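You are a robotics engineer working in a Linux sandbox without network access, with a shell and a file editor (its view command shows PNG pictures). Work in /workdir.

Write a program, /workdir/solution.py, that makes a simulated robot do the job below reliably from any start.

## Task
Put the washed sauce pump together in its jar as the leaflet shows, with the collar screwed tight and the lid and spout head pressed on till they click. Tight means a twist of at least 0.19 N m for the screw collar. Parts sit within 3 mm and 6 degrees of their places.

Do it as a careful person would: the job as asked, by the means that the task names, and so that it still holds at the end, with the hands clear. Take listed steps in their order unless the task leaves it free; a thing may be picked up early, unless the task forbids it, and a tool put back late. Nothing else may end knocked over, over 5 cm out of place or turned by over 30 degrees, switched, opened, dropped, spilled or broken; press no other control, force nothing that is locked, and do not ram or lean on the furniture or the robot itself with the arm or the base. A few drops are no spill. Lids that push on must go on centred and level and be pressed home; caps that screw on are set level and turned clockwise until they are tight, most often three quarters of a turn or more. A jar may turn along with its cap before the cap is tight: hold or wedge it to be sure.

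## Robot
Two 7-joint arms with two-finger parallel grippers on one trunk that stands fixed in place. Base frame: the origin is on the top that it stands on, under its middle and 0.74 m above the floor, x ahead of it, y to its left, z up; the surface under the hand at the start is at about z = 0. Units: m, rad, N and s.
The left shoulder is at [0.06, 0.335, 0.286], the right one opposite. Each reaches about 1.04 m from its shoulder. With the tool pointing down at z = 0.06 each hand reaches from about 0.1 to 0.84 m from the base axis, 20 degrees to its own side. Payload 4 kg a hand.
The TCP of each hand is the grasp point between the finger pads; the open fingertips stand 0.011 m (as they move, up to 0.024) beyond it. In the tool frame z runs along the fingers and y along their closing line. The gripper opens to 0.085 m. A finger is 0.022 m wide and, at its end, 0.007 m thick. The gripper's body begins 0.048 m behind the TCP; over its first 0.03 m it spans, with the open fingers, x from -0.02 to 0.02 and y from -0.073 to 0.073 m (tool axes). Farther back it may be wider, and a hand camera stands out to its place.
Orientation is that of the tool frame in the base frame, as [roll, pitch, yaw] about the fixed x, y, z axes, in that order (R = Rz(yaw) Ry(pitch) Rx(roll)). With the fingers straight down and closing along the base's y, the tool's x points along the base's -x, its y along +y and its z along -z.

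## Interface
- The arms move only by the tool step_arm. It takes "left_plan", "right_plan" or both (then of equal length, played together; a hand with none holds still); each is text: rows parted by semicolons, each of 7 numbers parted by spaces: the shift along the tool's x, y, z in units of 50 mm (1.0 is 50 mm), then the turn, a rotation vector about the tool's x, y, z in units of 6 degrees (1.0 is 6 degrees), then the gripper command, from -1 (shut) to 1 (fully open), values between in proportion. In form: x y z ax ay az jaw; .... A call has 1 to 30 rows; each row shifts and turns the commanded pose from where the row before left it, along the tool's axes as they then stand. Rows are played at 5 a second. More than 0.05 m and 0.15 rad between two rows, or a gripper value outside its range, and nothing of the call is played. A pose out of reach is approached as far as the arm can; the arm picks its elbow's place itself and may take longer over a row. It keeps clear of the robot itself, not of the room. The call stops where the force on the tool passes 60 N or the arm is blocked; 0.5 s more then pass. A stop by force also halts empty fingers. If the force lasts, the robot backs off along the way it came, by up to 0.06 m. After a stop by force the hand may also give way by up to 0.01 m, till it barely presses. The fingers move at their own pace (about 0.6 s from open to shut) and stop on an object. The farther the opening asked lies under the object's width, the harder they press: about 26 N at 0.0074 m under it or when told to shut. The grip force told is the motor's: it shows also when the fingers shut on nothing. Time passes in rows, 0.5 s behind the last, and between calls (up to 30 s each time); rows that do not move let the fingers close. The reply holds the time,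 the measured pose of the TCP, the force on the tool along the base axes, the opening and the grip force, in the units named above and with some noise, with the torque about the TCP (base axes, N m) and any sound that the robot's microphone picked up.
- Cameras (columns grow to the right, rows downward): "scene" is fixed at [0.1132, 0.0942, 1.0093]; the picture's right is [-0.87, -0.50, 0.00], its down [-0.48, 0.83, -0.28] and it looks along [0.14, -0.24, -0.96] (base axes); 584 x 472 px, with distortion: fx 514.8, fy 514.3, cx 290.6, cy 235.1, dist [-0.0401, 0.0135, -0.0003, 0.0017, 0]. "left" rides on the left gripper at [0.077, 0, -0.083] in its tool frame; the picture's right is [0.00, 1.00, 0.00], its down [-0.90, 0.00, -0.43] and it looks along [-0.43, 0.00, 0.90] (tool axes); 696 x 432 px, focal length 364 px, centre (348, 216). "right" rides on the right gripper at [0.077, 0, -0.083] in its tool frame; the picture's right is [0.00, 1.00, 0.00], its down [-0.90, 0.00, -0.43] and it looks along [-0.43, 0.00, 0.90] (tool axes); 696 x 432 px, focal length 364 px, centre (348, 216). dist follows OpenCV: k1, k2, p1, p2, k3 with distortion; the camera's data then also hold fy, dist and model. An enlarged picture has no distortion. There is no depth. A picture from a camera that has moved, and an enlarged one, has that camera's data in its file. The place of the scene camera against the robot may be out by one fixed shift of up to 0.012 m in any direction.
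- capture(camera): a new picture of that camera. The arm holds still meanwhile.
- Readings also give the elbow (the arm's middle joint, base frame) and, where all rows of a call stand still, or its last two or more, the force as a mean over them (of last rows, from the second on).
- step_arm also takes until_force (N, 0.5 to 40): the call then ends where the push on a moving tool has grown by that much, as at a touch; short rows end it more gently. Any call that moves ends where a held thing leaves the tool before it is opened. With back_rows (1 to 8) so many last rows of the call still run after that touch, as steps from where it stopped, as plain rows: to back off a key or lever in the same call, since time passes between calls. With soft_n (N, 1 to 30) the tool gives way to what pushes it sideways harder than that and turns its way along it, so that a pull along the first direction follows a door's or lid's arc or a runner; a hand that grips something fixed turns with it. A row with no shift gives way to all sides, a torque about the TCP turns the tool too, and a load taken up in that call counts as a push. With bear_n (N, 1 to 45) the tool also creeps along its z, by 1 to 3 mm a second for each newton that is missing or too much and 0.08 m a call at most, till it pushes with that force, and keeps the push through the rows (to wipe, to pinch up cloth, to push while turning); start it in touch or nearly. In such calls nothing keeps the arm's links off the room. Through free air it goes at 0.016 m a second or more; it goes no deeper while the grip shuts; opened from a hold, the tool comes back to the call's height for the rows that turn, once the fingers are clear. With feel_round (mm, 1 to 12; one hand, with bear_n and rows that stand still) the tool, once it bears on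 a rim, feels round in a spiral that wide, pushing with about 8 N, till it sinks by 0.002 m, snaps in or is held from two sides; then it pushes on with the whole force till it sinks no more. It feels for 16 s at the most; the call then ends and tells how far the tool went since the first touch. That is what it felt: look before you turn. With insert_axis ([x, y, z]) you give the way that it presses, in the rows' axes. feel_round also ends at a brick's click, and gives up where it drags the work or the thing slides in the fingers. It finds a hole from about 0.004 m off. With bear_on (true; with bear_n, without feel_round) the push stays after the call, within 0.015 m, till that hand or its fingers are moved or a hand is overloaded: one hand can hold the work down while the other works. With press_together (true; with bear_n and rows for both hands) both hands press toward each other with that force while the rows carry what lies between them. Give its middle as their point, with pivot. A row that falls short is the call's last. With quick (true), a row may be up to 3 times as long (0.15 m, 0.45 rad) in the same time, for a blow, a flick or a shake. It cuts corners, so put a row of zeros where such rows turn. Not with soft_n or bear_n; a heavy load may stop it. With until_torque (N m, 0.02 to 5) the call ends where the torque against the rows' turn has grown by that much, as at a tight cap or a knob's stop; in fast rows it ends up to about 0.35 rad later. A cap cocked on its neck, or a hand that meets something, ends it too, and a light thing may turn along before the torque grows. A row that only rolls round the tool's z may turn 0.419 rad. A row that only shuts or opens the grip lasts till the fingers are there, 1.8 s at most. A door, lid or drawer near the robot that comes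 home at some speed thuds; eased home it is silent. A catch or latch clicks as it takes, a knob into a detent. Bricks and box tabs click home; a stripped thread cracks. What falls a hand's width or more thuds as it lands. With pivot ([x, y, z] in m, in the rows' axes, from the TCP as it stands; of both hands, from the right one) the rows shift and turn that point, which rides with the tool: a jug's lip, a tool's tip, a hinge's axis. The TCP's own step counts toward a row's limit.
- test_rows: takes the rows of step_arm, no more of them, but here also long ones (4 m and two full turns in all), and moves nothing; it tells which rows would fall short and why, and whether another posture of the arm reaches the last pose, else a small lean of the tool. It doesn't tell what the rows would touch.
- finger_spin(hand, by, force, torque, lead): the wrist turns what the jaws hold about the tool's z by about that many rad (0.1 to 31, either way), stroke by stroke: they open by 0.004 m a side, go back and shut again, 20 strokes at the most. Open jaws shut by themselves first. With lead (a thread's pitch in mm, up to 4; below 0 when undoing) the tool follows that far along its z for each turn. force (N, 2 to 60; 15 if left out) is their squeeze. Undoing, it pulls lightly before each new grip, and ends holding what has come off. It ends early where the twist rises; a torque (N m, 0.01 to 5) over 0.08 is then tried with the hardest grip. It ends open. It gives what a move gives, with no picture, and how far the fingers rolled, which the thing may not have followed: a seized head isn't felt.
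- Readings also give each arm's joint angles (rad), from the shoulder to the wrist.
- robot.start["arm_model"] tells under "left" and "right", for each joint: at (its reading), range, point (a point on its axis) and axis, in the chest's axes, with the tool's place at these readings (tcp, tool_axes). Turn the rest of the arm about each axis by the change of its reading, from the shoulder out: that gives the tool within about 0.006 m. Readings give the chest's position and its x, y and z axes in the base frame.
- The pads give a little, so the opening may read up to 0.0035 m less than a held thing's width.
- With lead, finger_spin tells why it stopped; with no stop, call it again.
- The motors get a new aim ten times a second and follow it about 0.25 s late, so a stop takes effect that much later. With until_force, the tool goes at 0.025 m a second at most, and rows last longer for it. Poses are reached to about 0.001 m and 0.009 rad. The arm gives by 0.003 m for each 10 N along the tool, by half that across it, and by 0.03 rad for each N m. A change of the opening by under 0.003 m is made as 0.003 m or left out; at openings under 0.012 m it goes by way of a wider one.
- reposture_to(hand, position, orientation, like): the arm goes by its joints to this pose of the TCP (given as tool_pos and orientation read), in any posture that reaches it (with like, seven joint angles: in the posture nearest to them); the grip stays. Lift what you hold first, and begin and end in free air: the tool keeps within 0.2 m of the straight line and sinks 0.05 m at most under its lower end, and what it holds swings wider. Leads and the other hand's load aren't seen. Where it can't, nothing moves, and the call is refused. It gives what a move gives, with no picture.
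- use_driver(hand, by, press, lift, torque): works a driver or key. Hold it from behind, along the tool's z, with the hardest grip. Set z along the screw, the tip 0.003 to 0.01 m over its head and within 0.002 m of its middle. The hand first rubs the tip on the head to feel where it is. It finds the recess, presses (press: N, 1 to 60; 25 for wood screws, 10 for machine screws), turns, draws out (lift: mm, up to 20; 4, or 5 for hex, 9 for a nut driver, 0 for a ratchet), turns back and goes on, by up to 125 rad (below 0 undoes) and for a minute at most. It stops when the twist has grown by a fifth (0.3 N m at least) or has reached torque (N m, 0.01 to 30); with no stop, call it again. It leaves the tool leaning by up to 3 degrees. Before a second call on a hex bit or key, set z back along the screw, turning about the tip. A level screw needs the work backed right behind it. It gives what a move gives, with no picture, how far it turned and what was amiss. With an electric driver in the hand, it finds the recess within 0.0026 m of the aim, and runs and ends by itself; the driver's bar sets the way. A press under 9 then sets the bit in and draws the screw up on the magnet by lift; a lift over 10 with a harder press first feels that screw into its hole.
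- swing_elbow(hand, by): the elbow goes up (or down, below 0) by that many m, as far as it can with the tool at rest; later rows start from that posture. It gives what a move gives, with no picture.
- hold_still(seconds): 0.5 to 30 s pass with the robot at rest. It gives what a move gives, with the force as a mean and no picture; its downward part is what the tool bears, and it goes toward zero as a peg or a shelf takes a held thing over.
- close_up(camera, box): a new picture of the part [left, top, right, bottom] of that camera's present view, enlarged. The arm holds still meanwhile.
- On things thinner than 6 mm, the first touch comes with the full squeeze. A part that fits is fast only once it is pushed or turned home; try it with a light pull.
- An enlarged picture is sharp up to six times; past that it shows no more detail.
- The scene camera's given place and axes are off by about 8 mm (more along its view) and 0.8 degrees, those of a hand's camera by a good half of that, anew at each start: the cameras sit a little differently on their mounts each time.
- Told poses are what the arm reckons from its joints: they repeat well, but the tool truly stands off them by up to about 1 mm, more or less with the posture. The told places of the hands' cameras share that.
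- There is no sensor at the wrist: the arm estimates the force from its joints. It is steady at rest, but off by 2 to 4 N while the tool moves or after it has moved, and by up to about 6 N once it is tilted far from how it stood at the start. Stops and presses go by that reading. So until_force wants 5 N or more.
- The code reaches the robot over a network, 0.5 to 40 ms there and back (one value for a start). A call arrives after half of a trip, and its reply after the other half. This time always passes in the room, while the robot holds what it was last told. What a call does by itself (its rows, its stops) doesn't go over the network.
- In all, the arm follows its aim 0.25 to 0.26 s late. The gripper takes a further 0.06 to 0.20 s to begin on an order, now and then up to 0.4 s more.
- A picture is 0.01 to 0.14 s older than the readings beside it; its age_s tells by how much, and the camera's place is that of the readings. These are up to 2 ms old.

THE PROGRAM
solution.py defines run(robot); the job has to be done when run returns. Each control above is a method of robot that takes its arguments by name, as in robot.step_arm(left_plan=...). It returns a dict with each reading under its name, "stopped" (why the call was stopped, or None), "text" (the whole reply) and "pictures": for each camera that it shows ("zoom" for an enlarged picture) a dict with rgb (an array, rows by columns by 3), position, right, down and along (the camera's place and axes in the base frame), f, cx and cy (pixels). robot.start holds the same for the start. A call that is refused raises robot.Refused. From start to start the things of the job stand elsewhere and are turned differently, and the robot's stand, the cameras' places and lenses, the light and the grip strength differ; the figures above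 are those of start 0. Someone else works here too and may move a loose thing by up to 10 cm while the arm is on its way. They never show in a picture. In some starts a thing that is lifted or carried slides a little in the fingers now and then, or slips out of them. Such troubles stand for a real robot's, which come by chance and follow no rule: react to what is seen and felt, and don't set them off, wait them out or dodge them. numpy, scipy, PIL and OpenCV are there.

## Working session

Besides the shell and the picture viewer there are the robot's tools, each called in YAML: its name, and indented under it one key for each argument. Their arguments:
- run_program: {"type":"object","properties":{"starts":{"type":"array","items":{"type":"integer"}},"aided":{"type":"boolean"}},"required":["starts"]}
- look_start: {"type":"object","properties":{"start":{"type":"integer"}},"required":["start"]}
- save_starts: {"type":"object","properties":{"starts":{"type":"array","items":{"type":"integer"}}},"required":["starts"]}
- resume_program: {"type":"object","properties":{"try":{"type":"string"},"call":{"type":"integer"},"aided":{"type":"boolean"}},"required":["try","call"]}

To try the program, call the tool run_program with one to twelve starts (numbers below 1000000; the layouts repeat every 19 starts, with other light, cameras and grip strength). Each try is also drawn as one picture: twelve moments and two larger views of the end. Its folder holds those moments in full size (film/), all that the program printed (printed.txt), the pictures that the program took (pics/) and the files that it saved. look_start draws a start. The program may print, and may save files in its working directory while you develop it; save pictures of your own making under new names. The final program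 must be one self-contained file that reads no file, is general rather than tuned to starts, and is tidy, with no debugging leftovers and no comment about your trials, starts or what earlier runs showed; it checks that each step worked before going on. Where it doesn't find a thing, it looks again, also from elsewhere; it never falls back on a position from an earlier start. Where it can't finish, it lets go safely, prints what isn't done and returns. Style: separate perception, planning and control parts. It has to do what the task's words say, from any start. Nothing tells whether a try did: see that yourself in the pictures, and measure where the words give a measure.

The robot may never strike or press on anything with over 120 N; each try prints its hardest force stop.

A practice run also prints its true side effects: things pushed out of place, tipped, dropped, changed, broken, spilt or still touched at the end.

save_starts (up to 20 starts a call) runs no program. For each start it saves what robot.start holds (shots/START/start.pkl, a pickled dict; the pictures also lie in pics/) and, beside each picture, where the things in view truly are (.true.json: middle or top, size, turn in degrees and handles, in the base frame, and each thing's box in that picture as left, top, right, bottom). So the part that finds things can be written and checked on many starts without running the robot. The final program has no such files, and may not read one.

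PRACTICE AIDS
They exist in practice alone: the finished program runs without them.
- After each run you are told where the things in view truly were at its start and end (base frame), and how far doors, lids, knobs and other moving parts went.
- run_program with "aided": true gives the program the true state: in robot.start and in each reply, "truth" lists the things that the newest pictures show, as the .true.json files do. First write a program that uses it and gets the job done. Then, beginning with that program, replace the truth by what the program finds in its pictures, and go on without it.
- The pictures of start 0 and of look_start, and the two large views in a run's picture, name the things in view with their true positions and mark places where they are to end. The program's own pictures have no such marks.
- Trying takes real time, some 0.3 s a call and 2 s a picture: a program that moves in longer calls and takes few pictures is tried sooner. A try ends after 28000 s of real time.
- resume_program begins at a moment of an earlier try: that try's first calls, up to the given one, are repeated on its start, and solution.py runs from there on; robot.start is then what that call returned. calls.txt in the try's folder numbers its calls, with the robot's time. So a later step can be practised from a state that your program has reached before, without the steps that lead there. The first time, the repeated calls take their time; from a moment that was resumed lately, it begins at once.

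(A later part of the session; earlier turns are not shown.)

View /workdir/v/scenes0.png

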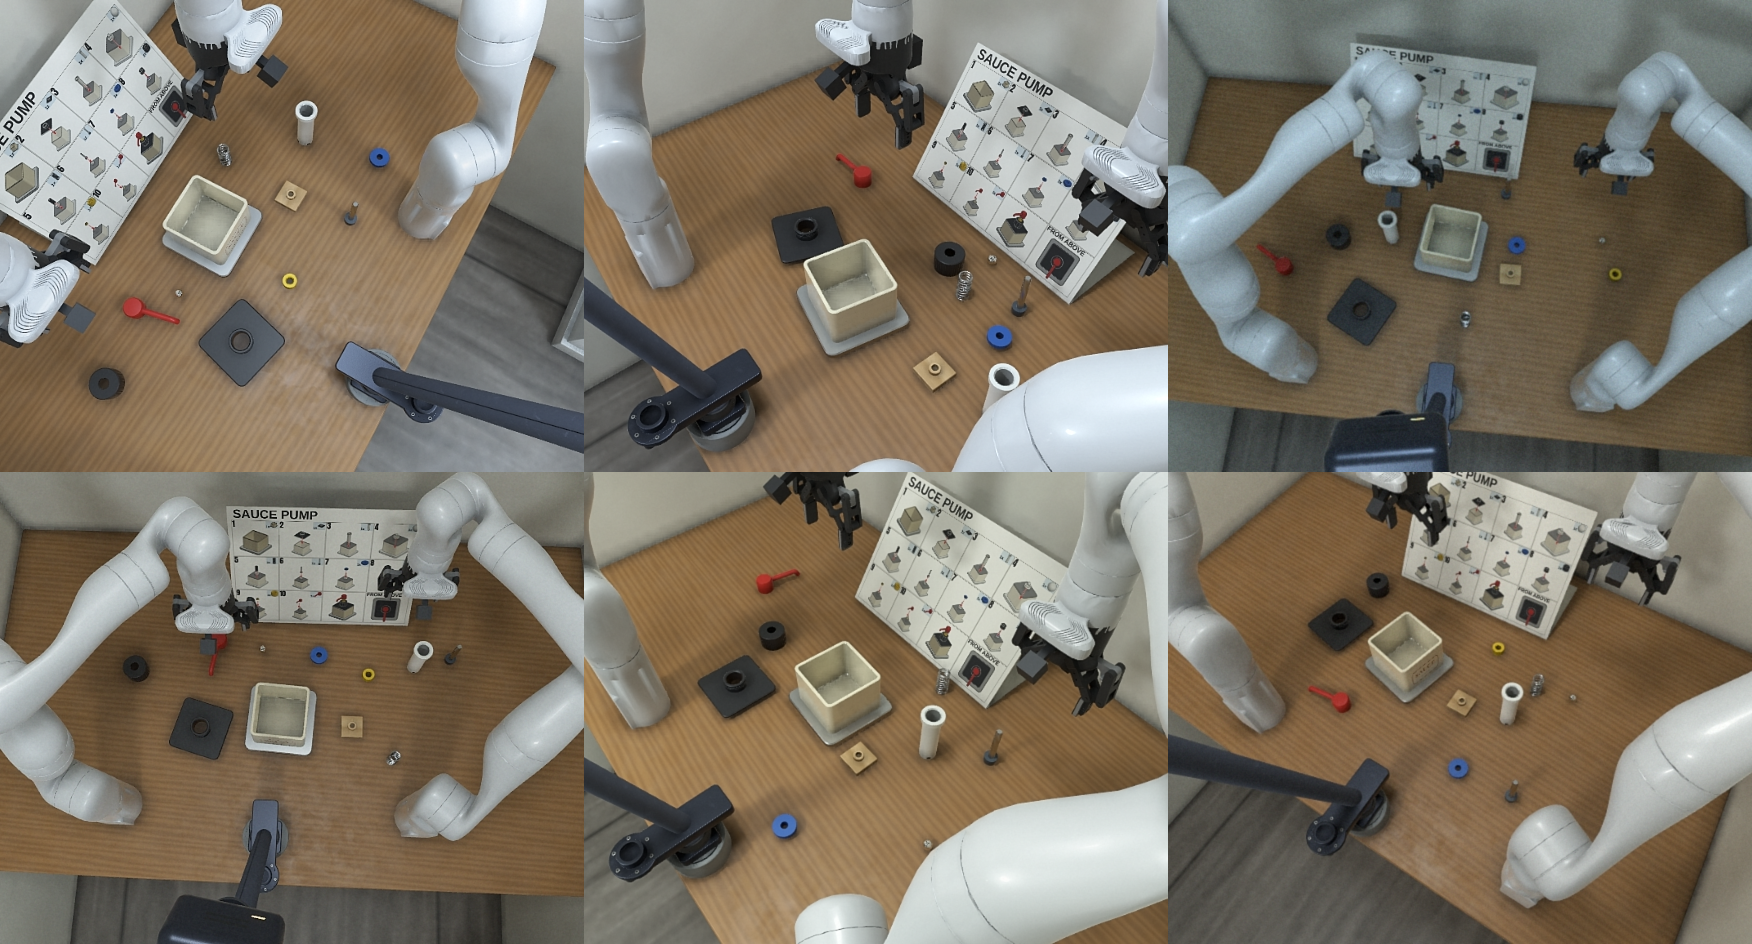

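View /workdir/v/scenes6.png

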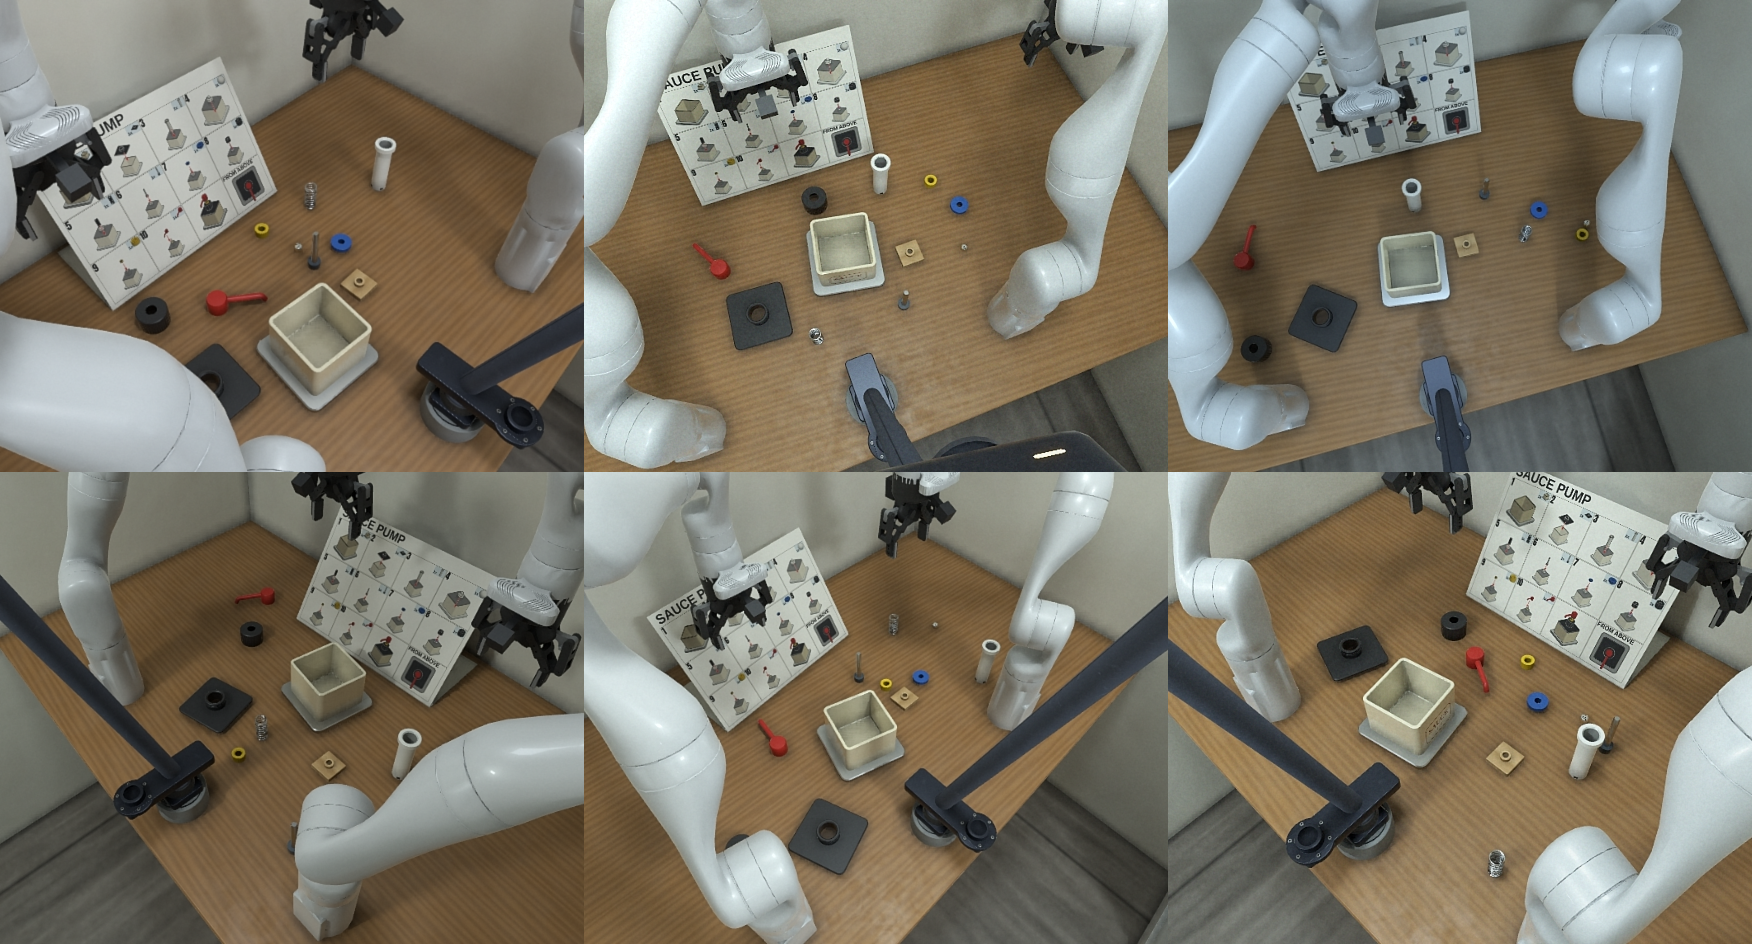

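View /workdir/v/scenes12.png

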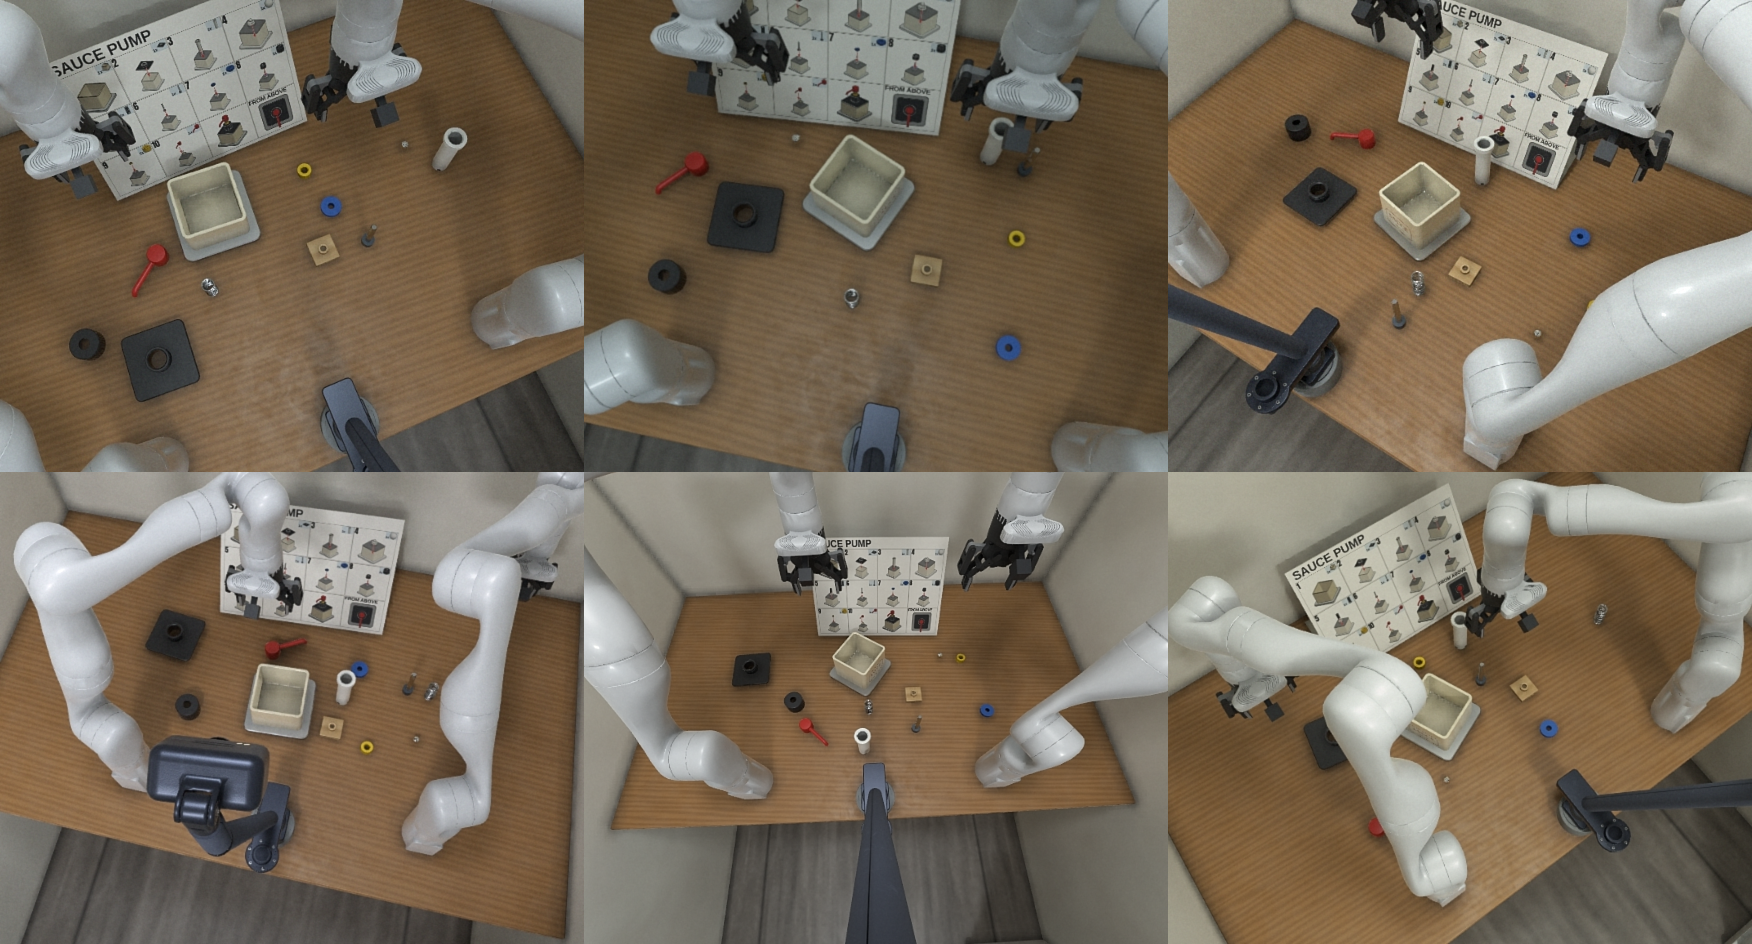

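```bash
cd /workdir; cat > solution.py <<'EOF'
import numpy as np, cv2
from scipy.spatial.transform import Rotation as Rot

def pose(r, h):
    return np.array(r[h+'_tool_pos']), Rot.from_euler('xyz', r[h+'_orientation']).as_matrix()

def rows(p0,R0,p1,R1,jaw):
    rv = Rot.from_matrix(R0.T@R1).as_rotvec()
    n = int(max(1,np.ceil(np.linalg.norm(p1-p0)/0.04), np.ceil(np.linalg.norm(rv)/0.13)))
    out=[]; R=R0
    for i in range(n):
        d = R.T@(p1-p0)/n/0.05
        a = rv/n/np.radians(6)
        out.append(' '.join('%.5f'%v for v in [*d,*a,jaw]))
        R = R@Rot.from_rotvec(rv/n).as_matrix()
    return '; '.join(out)

def run(robot):
    r = robot.start
    D = np.diag([-1.,1,-1])
    p,R = pose(r,'left')
    r = robot.step_arm(left_plan=rows(p,R,np.array([0.35,0.4,0.35]),D,1))
    print(r['text']); print(r.keys(), r['pictures'].keys())
    p,R = pose(r,'right')
    r = robot.step_arm(right_plan=rows(p,R,np.array([0.3,-0.12,0.33]),Rot.from_euler('y',-0.55).as_matrix()@D,1))
    print(r['text'])
    r = robot.capture(camera='right')
    print(r['text'])
    for i in range(3):
        for j in range(2):
            r = robot.close_up(camera='right', box=[90+i*170,40+j*170,90+i*170+200,40+j*170+190])
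    print(r['text'])
    print({k:(v.shape if k=='rgb' else v) for k,v in r['pictures']['zoom'].items()})
EOF
```

```text
(no output)
```

run_program:
  starts: [3]

```text
start 3: the program ran to its end; ended at 6 s after 9 calls; force stops 0; side effects: none; picture: runs/002_start3/film.png
truly, at the start (base frame, m): sauce jar middle [0.268, -0.021, 0.05], turned -94.0 degrees; pump barrel middle [0.412, -0.33, 0.061], turned -94.0 degrees; valve ball middle [0.44, 0.031, 0.009], turned -136.0 degrees; pump spring middle [0.185, -0.278, 0.029], turned -121.0 degrees; pump plunger middle [0.432, -0.416, 0.048], turned 85.0 degrees; guide bush middle [0.428, -0.104, 0.009], turned 67.0 degrees; portion ring middle [0.385, -0.222, 0.008], turned -120.0 degrees; jar lid middle [0.241, 0.162, 0.017], turned -106.0 degrees; screw collar middle [0.377, 0.326, 0.018], turned 143.0 degrees; spout head middle [0.422, 0.141, 0.016], turned -100.0 degrees; leaflet middle [0.609, -0.105, 0.133], turned -89.0 degrees; ball rest middle [0.259, -0.185, 0.01], turned -90.0 degrees
truly, at the end (base frame, m): sauce jar middle [0.268, -0.021, 0.05], turned -94.0 degrees; pump barrel middle [0.412, -0.33, 0.061], turned -94.0 degrees; valve ball middle [0.44, 0.031, 0.009], turned -136.0 degrees; pump spring middle [0.185, -0.278, 0.029], turned -121.0 degrees; pump plunger middle [0.432, -0.416, 0.048], turned 85.0 degrees; guide bush middle [0.428, -0.104, 0.009], turned 67.0 degrees; portion ring middle [0.385, -0.222, 0.008], turned -120.0 degrees; jar lid middle [0.241, 0.162, 0.017], turned -106.0 degrees; screw collar middle [0.377, 0.326, 0.018], turned 143.0 degrees; spout head middle [0.422, 0.141, 0.016], turned -100.0 degrees; ball rest middle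 [0.259, -0.185, 0.01], turned -90.0 degrees; leaflet middle [0.609, -0.105, 0.133], turned -89.0 degrees
time: 4.1
left_tool_pos: [0.35, 0.4, 0.3492]
left_orientation: [-3.136, 0.0, 3.14]
left_force: [-1.6, 0.7, -1.2]
left_ft_torque: [-0.21, -0.24, -0.23]
left_opening: 0.0852
left_grasp_force: 0.1
left_joint angles: [1.29, -0.272, 1.243, 1.778, 0.255, 1.457, 3.054]
left_elbow: [0.04, 0.436, 0.693]
right_tool_pos: [0.4681, -0.2764, 0.2819]
right_orientation: [-3.142, 0.002, -3.142]
right_force: [-0.2, 0.0, 0.1]
right_ft_torque: [0.0, -0.03, -0.02]
right_opening: 0.0852
right_grasp_force: 0.0
right_joint angles: [-0.667, 0.583, -1.3, 1.595, 0.567, 1.401, 2.452]
right_elbow: [0.2318, -0.4779, 0.6409]
left joints allow a turn about the tool's z of: [0.873, -6.283]
chest position: [-0.0002, -0.0001, 0.2858]
chest axes: [[1.0, 0.0, 0.0], [0.0, 1.0, 0.0], [0.0, 0.0, 1.0]]
dict_keys(['stopped', 'text', 'time', 'left_tool_pos', 'left_orientation', 'left_force', 'left_ft_torque', 'left_opening', 'left_grasp_force', 'left_joint angles', 'left_elbow', 'right_tool_pos', 'right_orientation', 'right_force', 'right_ft_torque', 'right_opening', 'right_grasp_force', 'right_joint angles', 'right_elbow', "left joints allow a turn about the tool's z of", 'chest position', 'chest axes', 'pictures']) dict_keys([])
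time: 6.1
left_tool_pos: [0.3501, 0.3997, 0.3495]
left_orientation: [-3.142, 0.0, 3.142]
left_force: [-1.0, -0.6, -1.2]
left_ft_torque: [0.15, -0.21, -0.24]
left_opening: 0.0852
left_grasp_force: 0.0
left_joint angles: [1.286, -0.269, 1.237, 1.778, 0.255, 1.457, 3.053]
left_elbow: [0.0401, 0.4338, 0.6928]
right_tool_pos: [0.2991, -0.1196, 0.3306]
right_orientation: [3.138, 0.552, -3.14]
right_force: [-0.9, 0.0, -0.6]
right_ft_torque: [0.03, -0.42, -0.06]
right_opening: 0.0852
right_grasp_force: 0.1
right_joint angles: [-1.173, 0.202, -2.459, 2.073, 0.726, 1.157, 1.578]
right_elbow: [0.0762, -0.411, 0.6989]
right joints allow a turn about the tool's z of: [4.712, -2.094]
chest position: [-0.0002, -0.0001, 0.2858]
chest axes: [[1.0, 0.0, 0.0], [0.0, 1.0, 0.0], [0.0, 0.0, 1.0]]
taken
2.27 times; it has an f, cx and cy of its own
{'position': array([ 0.1897, -0.1204,  0.3609]), 'right': array([-0.0032,  1.    ,  0.003 ]), 'down': array([ 5.452e-01, -8.000e-04,  8.382e-01]), 'along': array([ 0.8382,  0.0044, -0.5452]), 'f': 827.0, 'cx': -65.8, 'cy': 13.6, 'age_s': 0.034, 'rgb': (432, 696, 3)}
```

```bash
cd /workdir; ls -R runs/002_start3; cat runs/002_start3/calls.txt
```

```text
runs/002_start3:
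calls.txt
film
film.png
pics
printed.txt
solution.py

runs/002_start3/film:
00_0s.png
01_0s.png
02_0s.png
03_6s.png
04_6s.png
05_6s.png
06_6s.png
07_6s.png
08_6s.png
09_6s.png
10_6s.png
11_6s.png

runs/002_start3/pics:
000_left.json
000_left.png
000_right.json
000_right.png
000_scene.json
000_scene.png
004_right.json
004_right.png
005_zoom.json
005_zoom.png
006_zoom.json
006_zoom.png
007_zoom.json
007_zoom.png
008_zoom.json
008_zoom.png
009_zoom.json
009_zoom.png
010_zoom.json
010_zoom.png
1 4.1 s step_arm
2 6.1 s step_arm
3 6.1 s capture
4 6.2 s close_up
5 6.2 s close_up
6 6.2 s close_up
7 6.2 s close_up
8 6.3 s close_up
9 6.3 s close_up
```

```bash
cd /workdir; python3 -c "
import cv2,numpy as np
d='runs/002_start3/pics/'
ims=[cv2.imread(d+f'{k:03d}_zoom.png')[::-1,::-1] for k in range(5,11)]
cv2.imwrite('v/a.png',np.vstack([np.hstack([ims[5],ims[3],ims[1]]),np.hstack([ims[4],ims[2],ims[0]])]))
cv2.imwrite('v/b.png',cv2.imread(d+'004_right.png')[::-1,::-1])
"
```

```text
(no output)
```

View /workdir/v/a.png

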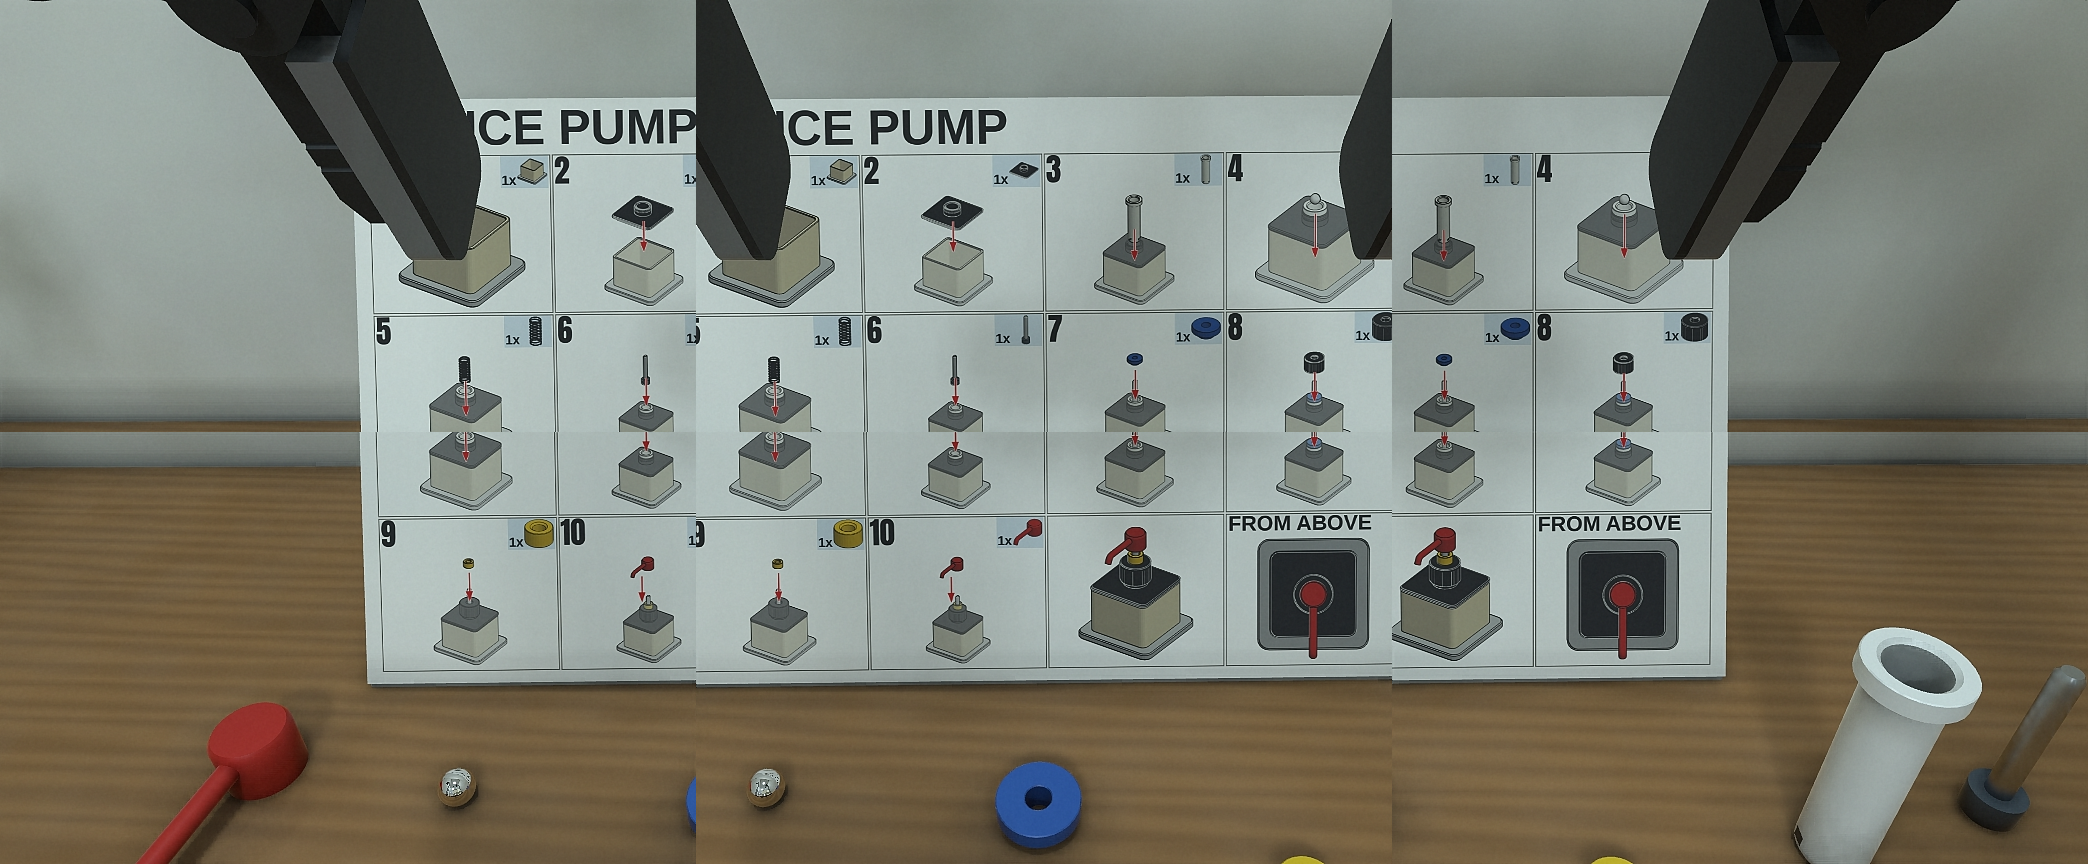

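View /workdir/v/b.png

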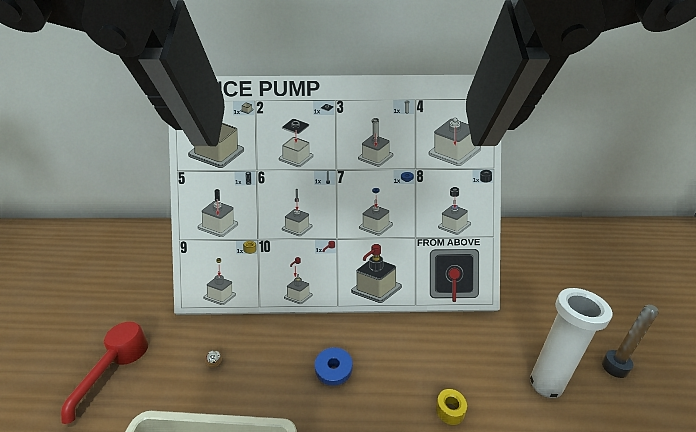

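```bash
cd /workdir; cat > solution.py <<'EOF'
import numpy as np, cv2
from scipy.spatial.transform import Rotation as Rot

def pose(r, h):
    return np.array(r[h+'_tool_pos']), Rot.from_euler('xyz', r[h+'_orientation']).as_matrix()

def rows(p0,R0,p1,R1,jaw):
    rv = Rot.from_matrix(R0.T@R1).as_rotvec()
    n = int(max(1,np.ceil(np.linalg.norm(p1-p0)/0.04), np.ceil(np.linalg.norm(rv)/0.13)))
    out=[]; R=R0
    for i in range(n):
        d = R.T@(p1-p0)/n/0.05
        a = rv/n/np.radians(6)
        out.append(' '.join('%.5f'%v for v in [*d,*a,jaw]))
        R = R@Rot.from_rotvec(rv/n).as_matrix()
    return '; '.join(out)

def proj(pic,P):
    d=np.array(P)-pic['position']
    z=d@pic['along']
    return pic['cx']+pic['f']*(d@pic['right'])/z, pic['cy']+pic['f']*(d@pic['down'])/z, z

def run(robot):
    r = robot.start
    D = np.diag([-1.,1,-1])
    p,R = pose(r,'left')
    r = robot.step_arm(left_plan=rows(p,R,np.array([0.35,0.4,0.35]),D,1))
    p,R = pose(r,'right')
    r = robot.step_arm(right_plan=rows(p,R,np.array([0.42,-0.105,0.32]),Rot.from_euler('y',-0.55).as_matrix()@D,1))
    r = robot.capture(camera='right')
    pic=r['pictures']['right']
    for y in [0.04,-0.055,-0.155,-0.25]:
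        for (x,z) in [(0.69,0.185),(0.62,0.115),(0.55,0.045)]:
            u,v,d=proj(pic,[x,y,z])
            s=0.065*364/d
            try:
                r = robot.close_up(camera='right', box=[int(u-s),int(v-s),int(u+s),int(v+s)])
            except robot.Refused as e: print(e)
    # jar from the robot's side
    p,R = pose(r if 'right_tool_pos' in r else robot.hold_still(seconds=0.5),'right')
    r = robot.step_arm(right_plan=rows(p,R,np.array([0.15,-0.03,0.2]),Rot.from_euler('y',-0.2).as_matrix()@D,1))
    print(r['text'])
    r = robot.capture(camera='right')
    pic=r['pictures']['right']
    u,v,d=proj(pic,[0.268,-0.021,0.05]); s=0.1*364/d
    r = robot.close_up(camera='right', box=[int(u-s),int(v-s),int(u+s),int(v+s)])
EOF
```

```text
(no output)
```

run_program:
  starts: [3]

```text
start 3: the program ran to its end; ended at 9 s after 19 calls; force stops 0; side effects: none; picture: runs/003_start3/film.png
truly, at the start (base frame, m): sauce jar middle [0.268, -0.021, 0.05], turned -94.0 degrees; pump barrel middle [0.412, -0.33, 0.061], turned -94.0 degrees; valve ball middle [0.44, 0.031, 0.009], turned -136.0 degrees; pump spring middle [0.185, -0.278, 0.029], turned -121.0 degrees; pump plunger middle [0.432, -0.416, 0.048], turned 85.0 degrees; guide bush middle [0.428, -0.104, 0.009], turned 67.0 degrees; portion ring middle [0.385, -0.222, 0.008], turned -120.0 degrees; jar lid middle [0.241, 0.162, 0.017], turned -106.0 degrees; screw collar middle [0.377, 0.326, 0.018], turned 143.0 degrees; spout head middle [0.422, 0.141, 0.016], turned -100.0 degrees; leaflet middle [0.609, -0.105, 0.133], turned -89.0 degrees; ball rest middle [0.259, -0.185, 0.01], turned -90.0 degrees
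truly, at the end (base frame, m): sauce jar middle [0.268, -0.021, 0.05], turned -94.0 degrees; pump barrel middle [0.412, -0.33, 0.061], turned -94.0 degrees; valve ball middle [0.44, 0.031, 0.009], turned -136.0 degrees; pump spring middle [0.185, -0.278, 0.029], turned -121.0 degrees; pump plunger middle [0.432, -0.416, 0.048], turned 85.0 degrees; guide bush middle [0.428, -0.104, 0.009], turned 67.0 degrees; portion ring middle [0.385, -0.222, 0.008], turned -120.0 degrees; jar lid middle [0.241, 0.162, 0.017], turned -106.0 degrees; screw collar middle [0.377, 0.326, 0.018], turned 143.0 degrees; spout head middle [0.422, 0.141, 0.016], turned -100.0 degrees; ball rest middle [0.259, -0.185, 0.01], turned -90.0 degrees
time: 9.4
left_tool_pos: [0.35, 0.4002, 0.3496]
left_orientation: [-3.142, 0.0, 3.142]
left_force: [-1.9, 0.1, -1.0]
left_ft_torque: [-0.11, -0.26, -0.25]
left_opening: 0.0852
left_grasp_force: 0.1
left_joint angles: [1.285, -0.269, 1.237, 1.778, 0.255, 1.457, 3.053]
left_elbow: [0.039, 0.434, 0.6928]
right_tool_pos: [0.1502, -0.029, 0.1986]
right_orientation: [3.138, 0.208, 3.138]
right_force: [1.5, -0.9, 0.2]
right_ft_torque: [0.14, 0.12, -0.03]
right_opening: 0.0852
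right_grasp_force: 0.0
right_joint angles: [0.531, 0.354, -1.19, 2.096, 0.634, 1.035, 1.068]
right_elbow: [0.1861, -0.2672, 0.682]
right joints allow a turn about the tool's z of: [4.538, -2.793]
chest position: [-0.0002, -0.0001, 0.2858]
chest axes: [[1.0, 0.0, 0.0], [0.0, 1.0, 0.0], [0.0, 0.0, 1.0]]
```

```bash
cd /workdir; ls runs/003_start3/pics; python3 -c "
import cv2,numpy as np,glob
fs=sorted(glob.glob('runs/003_start3/pics/*zoom.png'))
ims=[cv2.imread(f)[::-1,::-1][:,100:-100] for f in fs[:12]]
cv2.imwrite('v/a.png',np.vstack([np.hstack([ims[i*3+j] for i in range(4)]) for j in range(3)]))
cv2.imwrite('v/b.png',np.hstack([cv2.imread(fs[-1]),cv2.imread(sorted(glob.glob('runs/003_start3/pics/*right.png'))[-1])])[::-1,::-1])
"
```

```text
000_left.json
000_left.png
000_right.json
000_right.png
000_scene.json
000_scene.png
004_right.json
004_right.png
005_zoom.json
005_zoom.png
006_zoom.json
006_zoom.png
007_zoom.json
007_zoom.png
008_zoom.json
008_zoom.png
009_zoom.json
009_zoom.png
010_zoom.json
010_zoom.png
011_zoom.json
011_zoom.png
012_zoom.json
012_zoom.png
013_zoom.json
013_zoom.png
014_zoom.json
014_zoom.png
015_zoom.json
015_zoom.png
016_zoom.json
016_zoom.png
019_right.json
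019_right.png
020_zoom.json
020_zoom.png
```

View /workdir/v/a.png

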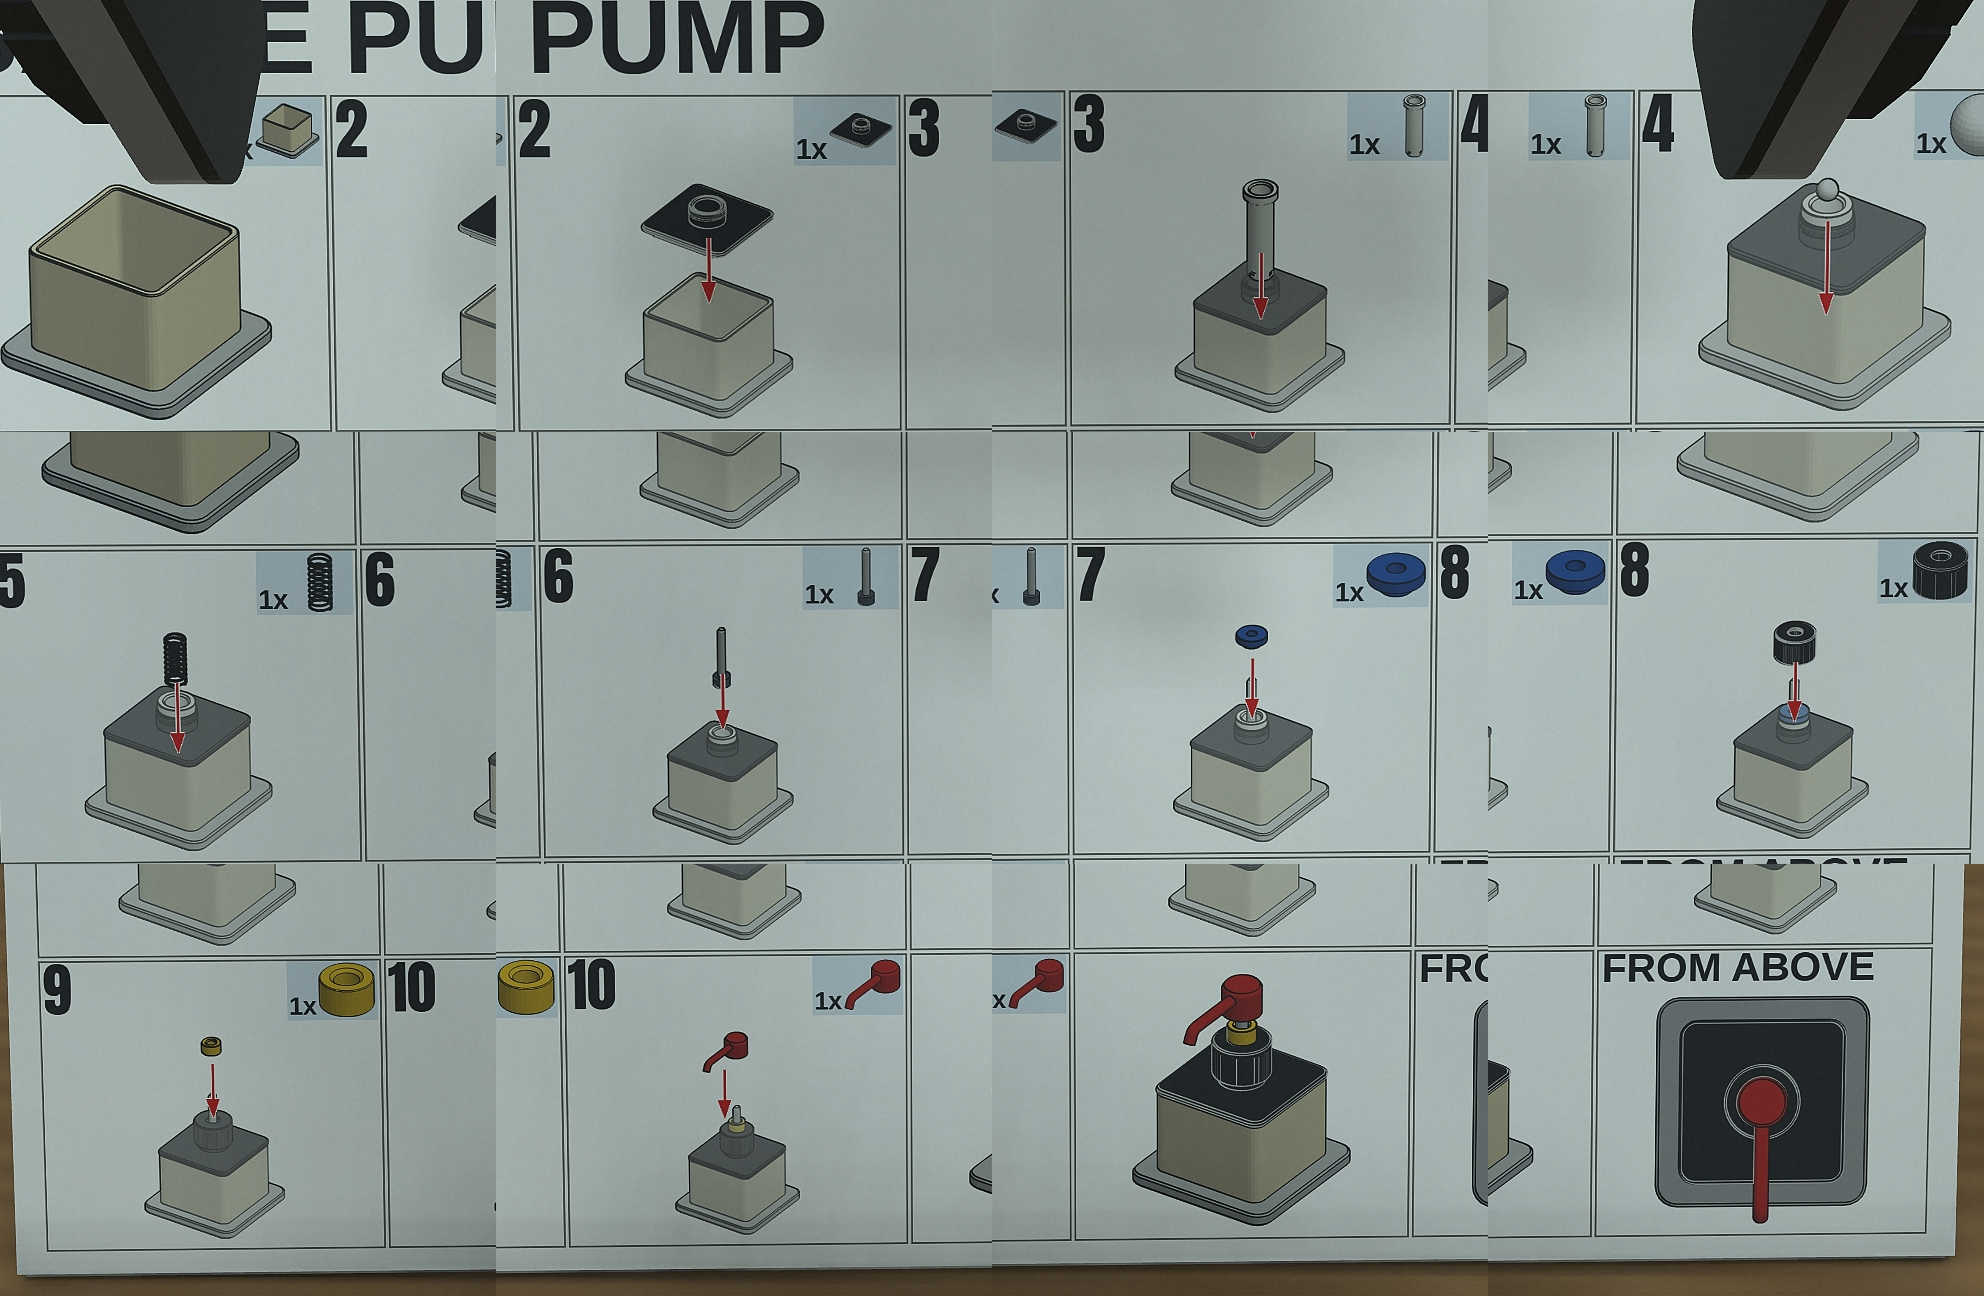

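View /workdir/v/b.png

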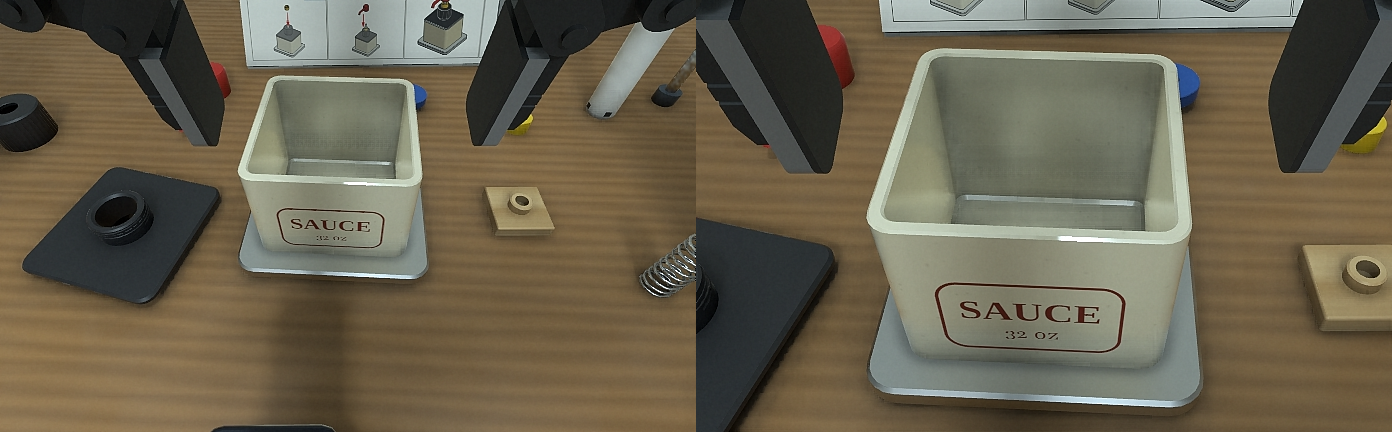

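```bash
mkdir -p /workdir/dev; cd /workdir; cat > dev/explib.py <<'EOF'
import numpy as np, cv2, time, pickle
from scipy.spatial.transform import Rotation as Rot
np.set_printoptions(precision=4, suppress=True, linewidth=200)
D = np.diag([-1.,1,-1])
def ori(yaw, pitch=0.):
    return Rot.from_euler('z',yaw).as_matrix()@Rot.from_euler('y',-pitch).as_matrix()@D
LOG=open('log.txt','w')
def log(*a):
    print(*a,file=LOG,flush=True)
class Arm:
    def __init__(s, robot, h):
        s.robot=robot; s.h=h; s.take(robot.start); s.sync(); s.jaw=1.
    def take(s,r):
        s.r=r
        s.p=np.array(r[s.h+'_tool_pos']); s.R=Rot.from_euler('xyz', r[s.h+'_orientation']).as_matrix()
        s.f=np.array(r[s.h+'_force']); s.t=np.array(r[s.h+'_ft_torque']); s.q=np.array(r[s.h+'_joint angles']); s.w=r[s.h+'_opening']; s.g=r[s.h+'_grasp_force']
        return r
    def sync(s): s.cp=s.p.copy(); s.cR=s.R.copy()
    def rows(s,p1,R1,jaw,step=0.04,still=0):
        p0,R0=s.cp,s.cR
        rv = Rot.from_matrix(R0.T@R1).as_rotvec()
        n = int(max(1,np.ceil(np.linalg.norm(p1-p0)/step), np.ceil(np.linalg.norm(rv)/0.13)))
        out=[]; R=R0
        for i in range(n):
            d = R.T@(p1-p0)/n/0.05
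            a = rv/n/np.radians(6)
            out.append(' '.join('%.5f'%v for v in [*d,*a,jaw]))
            R = R@Rot.from_rotvec(rv/n).as_matrix()
        out+=['0 0 0 0 0 0 %.4f'%jaw]*still
        return '; '.join(out)
    def go(s,p=None,R=None,jaw=None,step=0.04,still=0,tag='',**kw):
        p=s.cp if p is None else np.array(p,float); R=s.cR if R is None else R
        if jaw is not None: s.jaw=jaw
        t0=time.time()
        r=s.take(s.robot.step_arm(**{s.h+'_plan':s.rows(p,R,s.jaw,step,still)},**kw))
        s.cp,s.cR=p.copy(),R.copy()
        s.show(tag,t0)
        if r['stopped'] or kw: s.sync()
        return r
    def show(s,tag,t0):
        r=s.r
        extra=[l for l in r['text'].split('\n') if not l.startswith(('left_','right_','chest','time','left joints','right joints'))]
        log(tag,s.h,'t',r['time'],'p',s.p,'err mm',np.round((s.p-s.cp)*1e3,1),'mrad',np.round(Rot.from_matrix(s.R@s.cR.T).as_rotvec()*1e3),'F',s.f,'T',s.t,'w',s.w,s.g,'rt %.1f'%(time.time()-t0),r['stopped'] or '',extra or '')
    def repo(s,p,R,like=None):
        t0=time.time()
        kw={} if like is None else dict(like=list(map(float,like)))
        s.take(s.robot.reposture_to(hand=s.h,position=list(map(float,p)),orientation=list(map(float,Rot.from_matrix(R).as_euler('xyz'))),**kw))
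        s.cp,s.cR=np.array(p,float),R.copy(); s.show('repo',t0); log('   q',s.q)
    def hold(s,t=0.5):
        t0=time.time(); s.take(s.robot.hold_still(seconds=t)); s.show('hold',t0)
    def cam(s):
        pos=s.p+s.R@np.array([0.077,0,-0.083]); a=0.4458
        return dict(position=pos,right=s.R[:,1],down=s.R@np.array([-np.cos(a),0,-np.sin(a)]),along=s.R@np.array([-np.sin(a),0,np.cos(a)]),f=s.robot.start['pictures'][s.h]['f'],cx=348,cy=216)
    def zoom(s,P,rad):
        u,v,d=proj(s.cam(),P); k=rad*s.cam()['f']/d
        t0=time.time()
        r=s.robot.close_up(camera=s.h,box=[int(u-k),int(v-k),int(u+k),int(v+k)])
        log('zoom',r['text'],'rt %.1f'%(time.time()-t0))
        return r
def proj(pic,P):
    d=np.array(P)-pic['position']
    z=d@pic['along']
    return pic['cx']+pic['f']*(d@pic['right'])/z, pic['cy']+pic['f']*(d@pic['down'])/z, z
def truth(r):
    t=r['truth']
    if isinstance(t,dict):
        t=t.get('things',t)
    return {x['name']:x for x in t}
EOF
cat > dev/e1.py <<'EOF'
def run(robot):
    log(robot.start.keys()); log(robot.start['truth']); log([a for a in dir(robot) if not a.startswith('_')])
    L,R=Arm(robot,'left'),Arm(robot,'right')
    L.go([0.35,0.4,0.35],ori(0)); L.hold(); L.hold()
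    R.go([0.40,-0.12,0.2],ori(0)); R.hold(); R.hold(); R.hold(2)
    for d in [[0.0005,0,0],[0.0005,0,0],[-0.0005,0,0],[-0.0005,0,0],[0,0.0005,0],[0,0.0005,0],[0,-0.0005,0],[0,-0.0005,0],[0,0,0],[0,0,0]]:
        R.go(R.cp+d)
    t0=time.time(); r=robot.capture(camera='right'); log(time.time()-t0, r.keys(), r['text'], r.get('truth'))
    r=R.zoom([0.428,-0.104,0.01],0.035); log(r.keys(), r.get('truth'))
    r=robot.test_rows(right_plan=R.rows(np.array([0.148,-0.275,0.03]),ori(0),1)); log(r)
    r=robot.test_rows(right_plan=R.rows(np.array([0.3,-0.2,0.03]),ori(0),1)); log(r)
    r=robot.test_rows(right_plan='0 0 0 0 0 50 1'); log(r)
    for yaw in [0.8,1.6,2.4,3.1,1.5,0,-0.8,-1.6]:
        R.go([0.40,-0.12,0.16],ori(yaw),still=2); log('  q',R.q,R.r['right_elbow'])
        for P in ([0.428,-0.104,0.01],):
            R.zoom(P,0.035)
    R.repo([0.3,-0.1,0.3],ori(0.5))
    R.hold()
    R.go(R.cp+[0,0,0.001]); R.hold()
    R.go(jaw=0,still=3); robot.capture(camera='right')
    R.go(jaw=-1,still=3); robot.capture(camera='right')
    robot.capture(camera='scene')
EOF
cat dev/explib.py dev/e1.py > solution.py
```

```text
(no output)
```

run_program:
  starts: [3]
  aided: true

```text
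start 3: the program ran to its end; ended at 50 s after 47 calls; force stops 0; side effects: none; picture: runs/004_start3/film.png
truly, at the start (base frame, m): sauce jar middle [0.268, -0.021, 0.05], turned -94.0 degrees; pump barrel middle [0.412, -0.33, 0.061], turned -94.0 degrees; valve ball middle [0.44, 0.031, 0.009], turned -136.0 degrees; pump spring middle [0.185, -0.278, 0.029], turned -121.0 degrees; pump plunger middle [0.432, -0.416, 0.048], turned 85.0 degrees; guide bush middle [0.428, -0.104, 0.009], turned 67.0 degrees; portion ring middle [0.385, -0.222, 0.008], turned -120.0 degrees; jar lid middle [0.241, 0.162, 0.017], turned -106.0 degrees; screw collar middle [0.377, 0.326, 0.018], turned 143.0 degrees; spout head middle [0.422, 0.141, 0.016], turned -100.0 degrees; leaflet middle [0.609, -0.105, 0.133], turned -89.0 degrees; ball rest middle [0.259, -0.185, 0.01], turned -90.0 degrees
truly, at the end (base frame, m): sauce jar middle [0.268, -0.021, 0.05], turned -94.0 degrees; pump barrel middle [0.412, -0.33, 0.061], turned -94.0 degrees; valve ball middle [0.44, 0.031, 0.009], turned -136.0 degrees; pump spring middle [0.185, -0.278, 0.029], turned -121.0 degrees; pump plunger middle [0.432, -0.416, 0.048], turned 85.0 degrees; guide bush middle [0.428, -0.104, 0.009], turned 67.0 degrees; portion ring middle [0.385, -0.222, 0.008], turned -120.0 degrees; jar lid middle [0.241, 0.162, 0.017], turned -106.0 degrees; screw collar middle [0.377, 0.326, 0.018], turned 143.0 degrees; spout head middle [0.422, 0.141, 0.016], turned -100.0 degrees; ball rest middle [0.259, -0.185, 0.01], turned -90.0 degrees; leaflet middle [0.609, -0.105, 0.133], turned -89.0 degrees
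```

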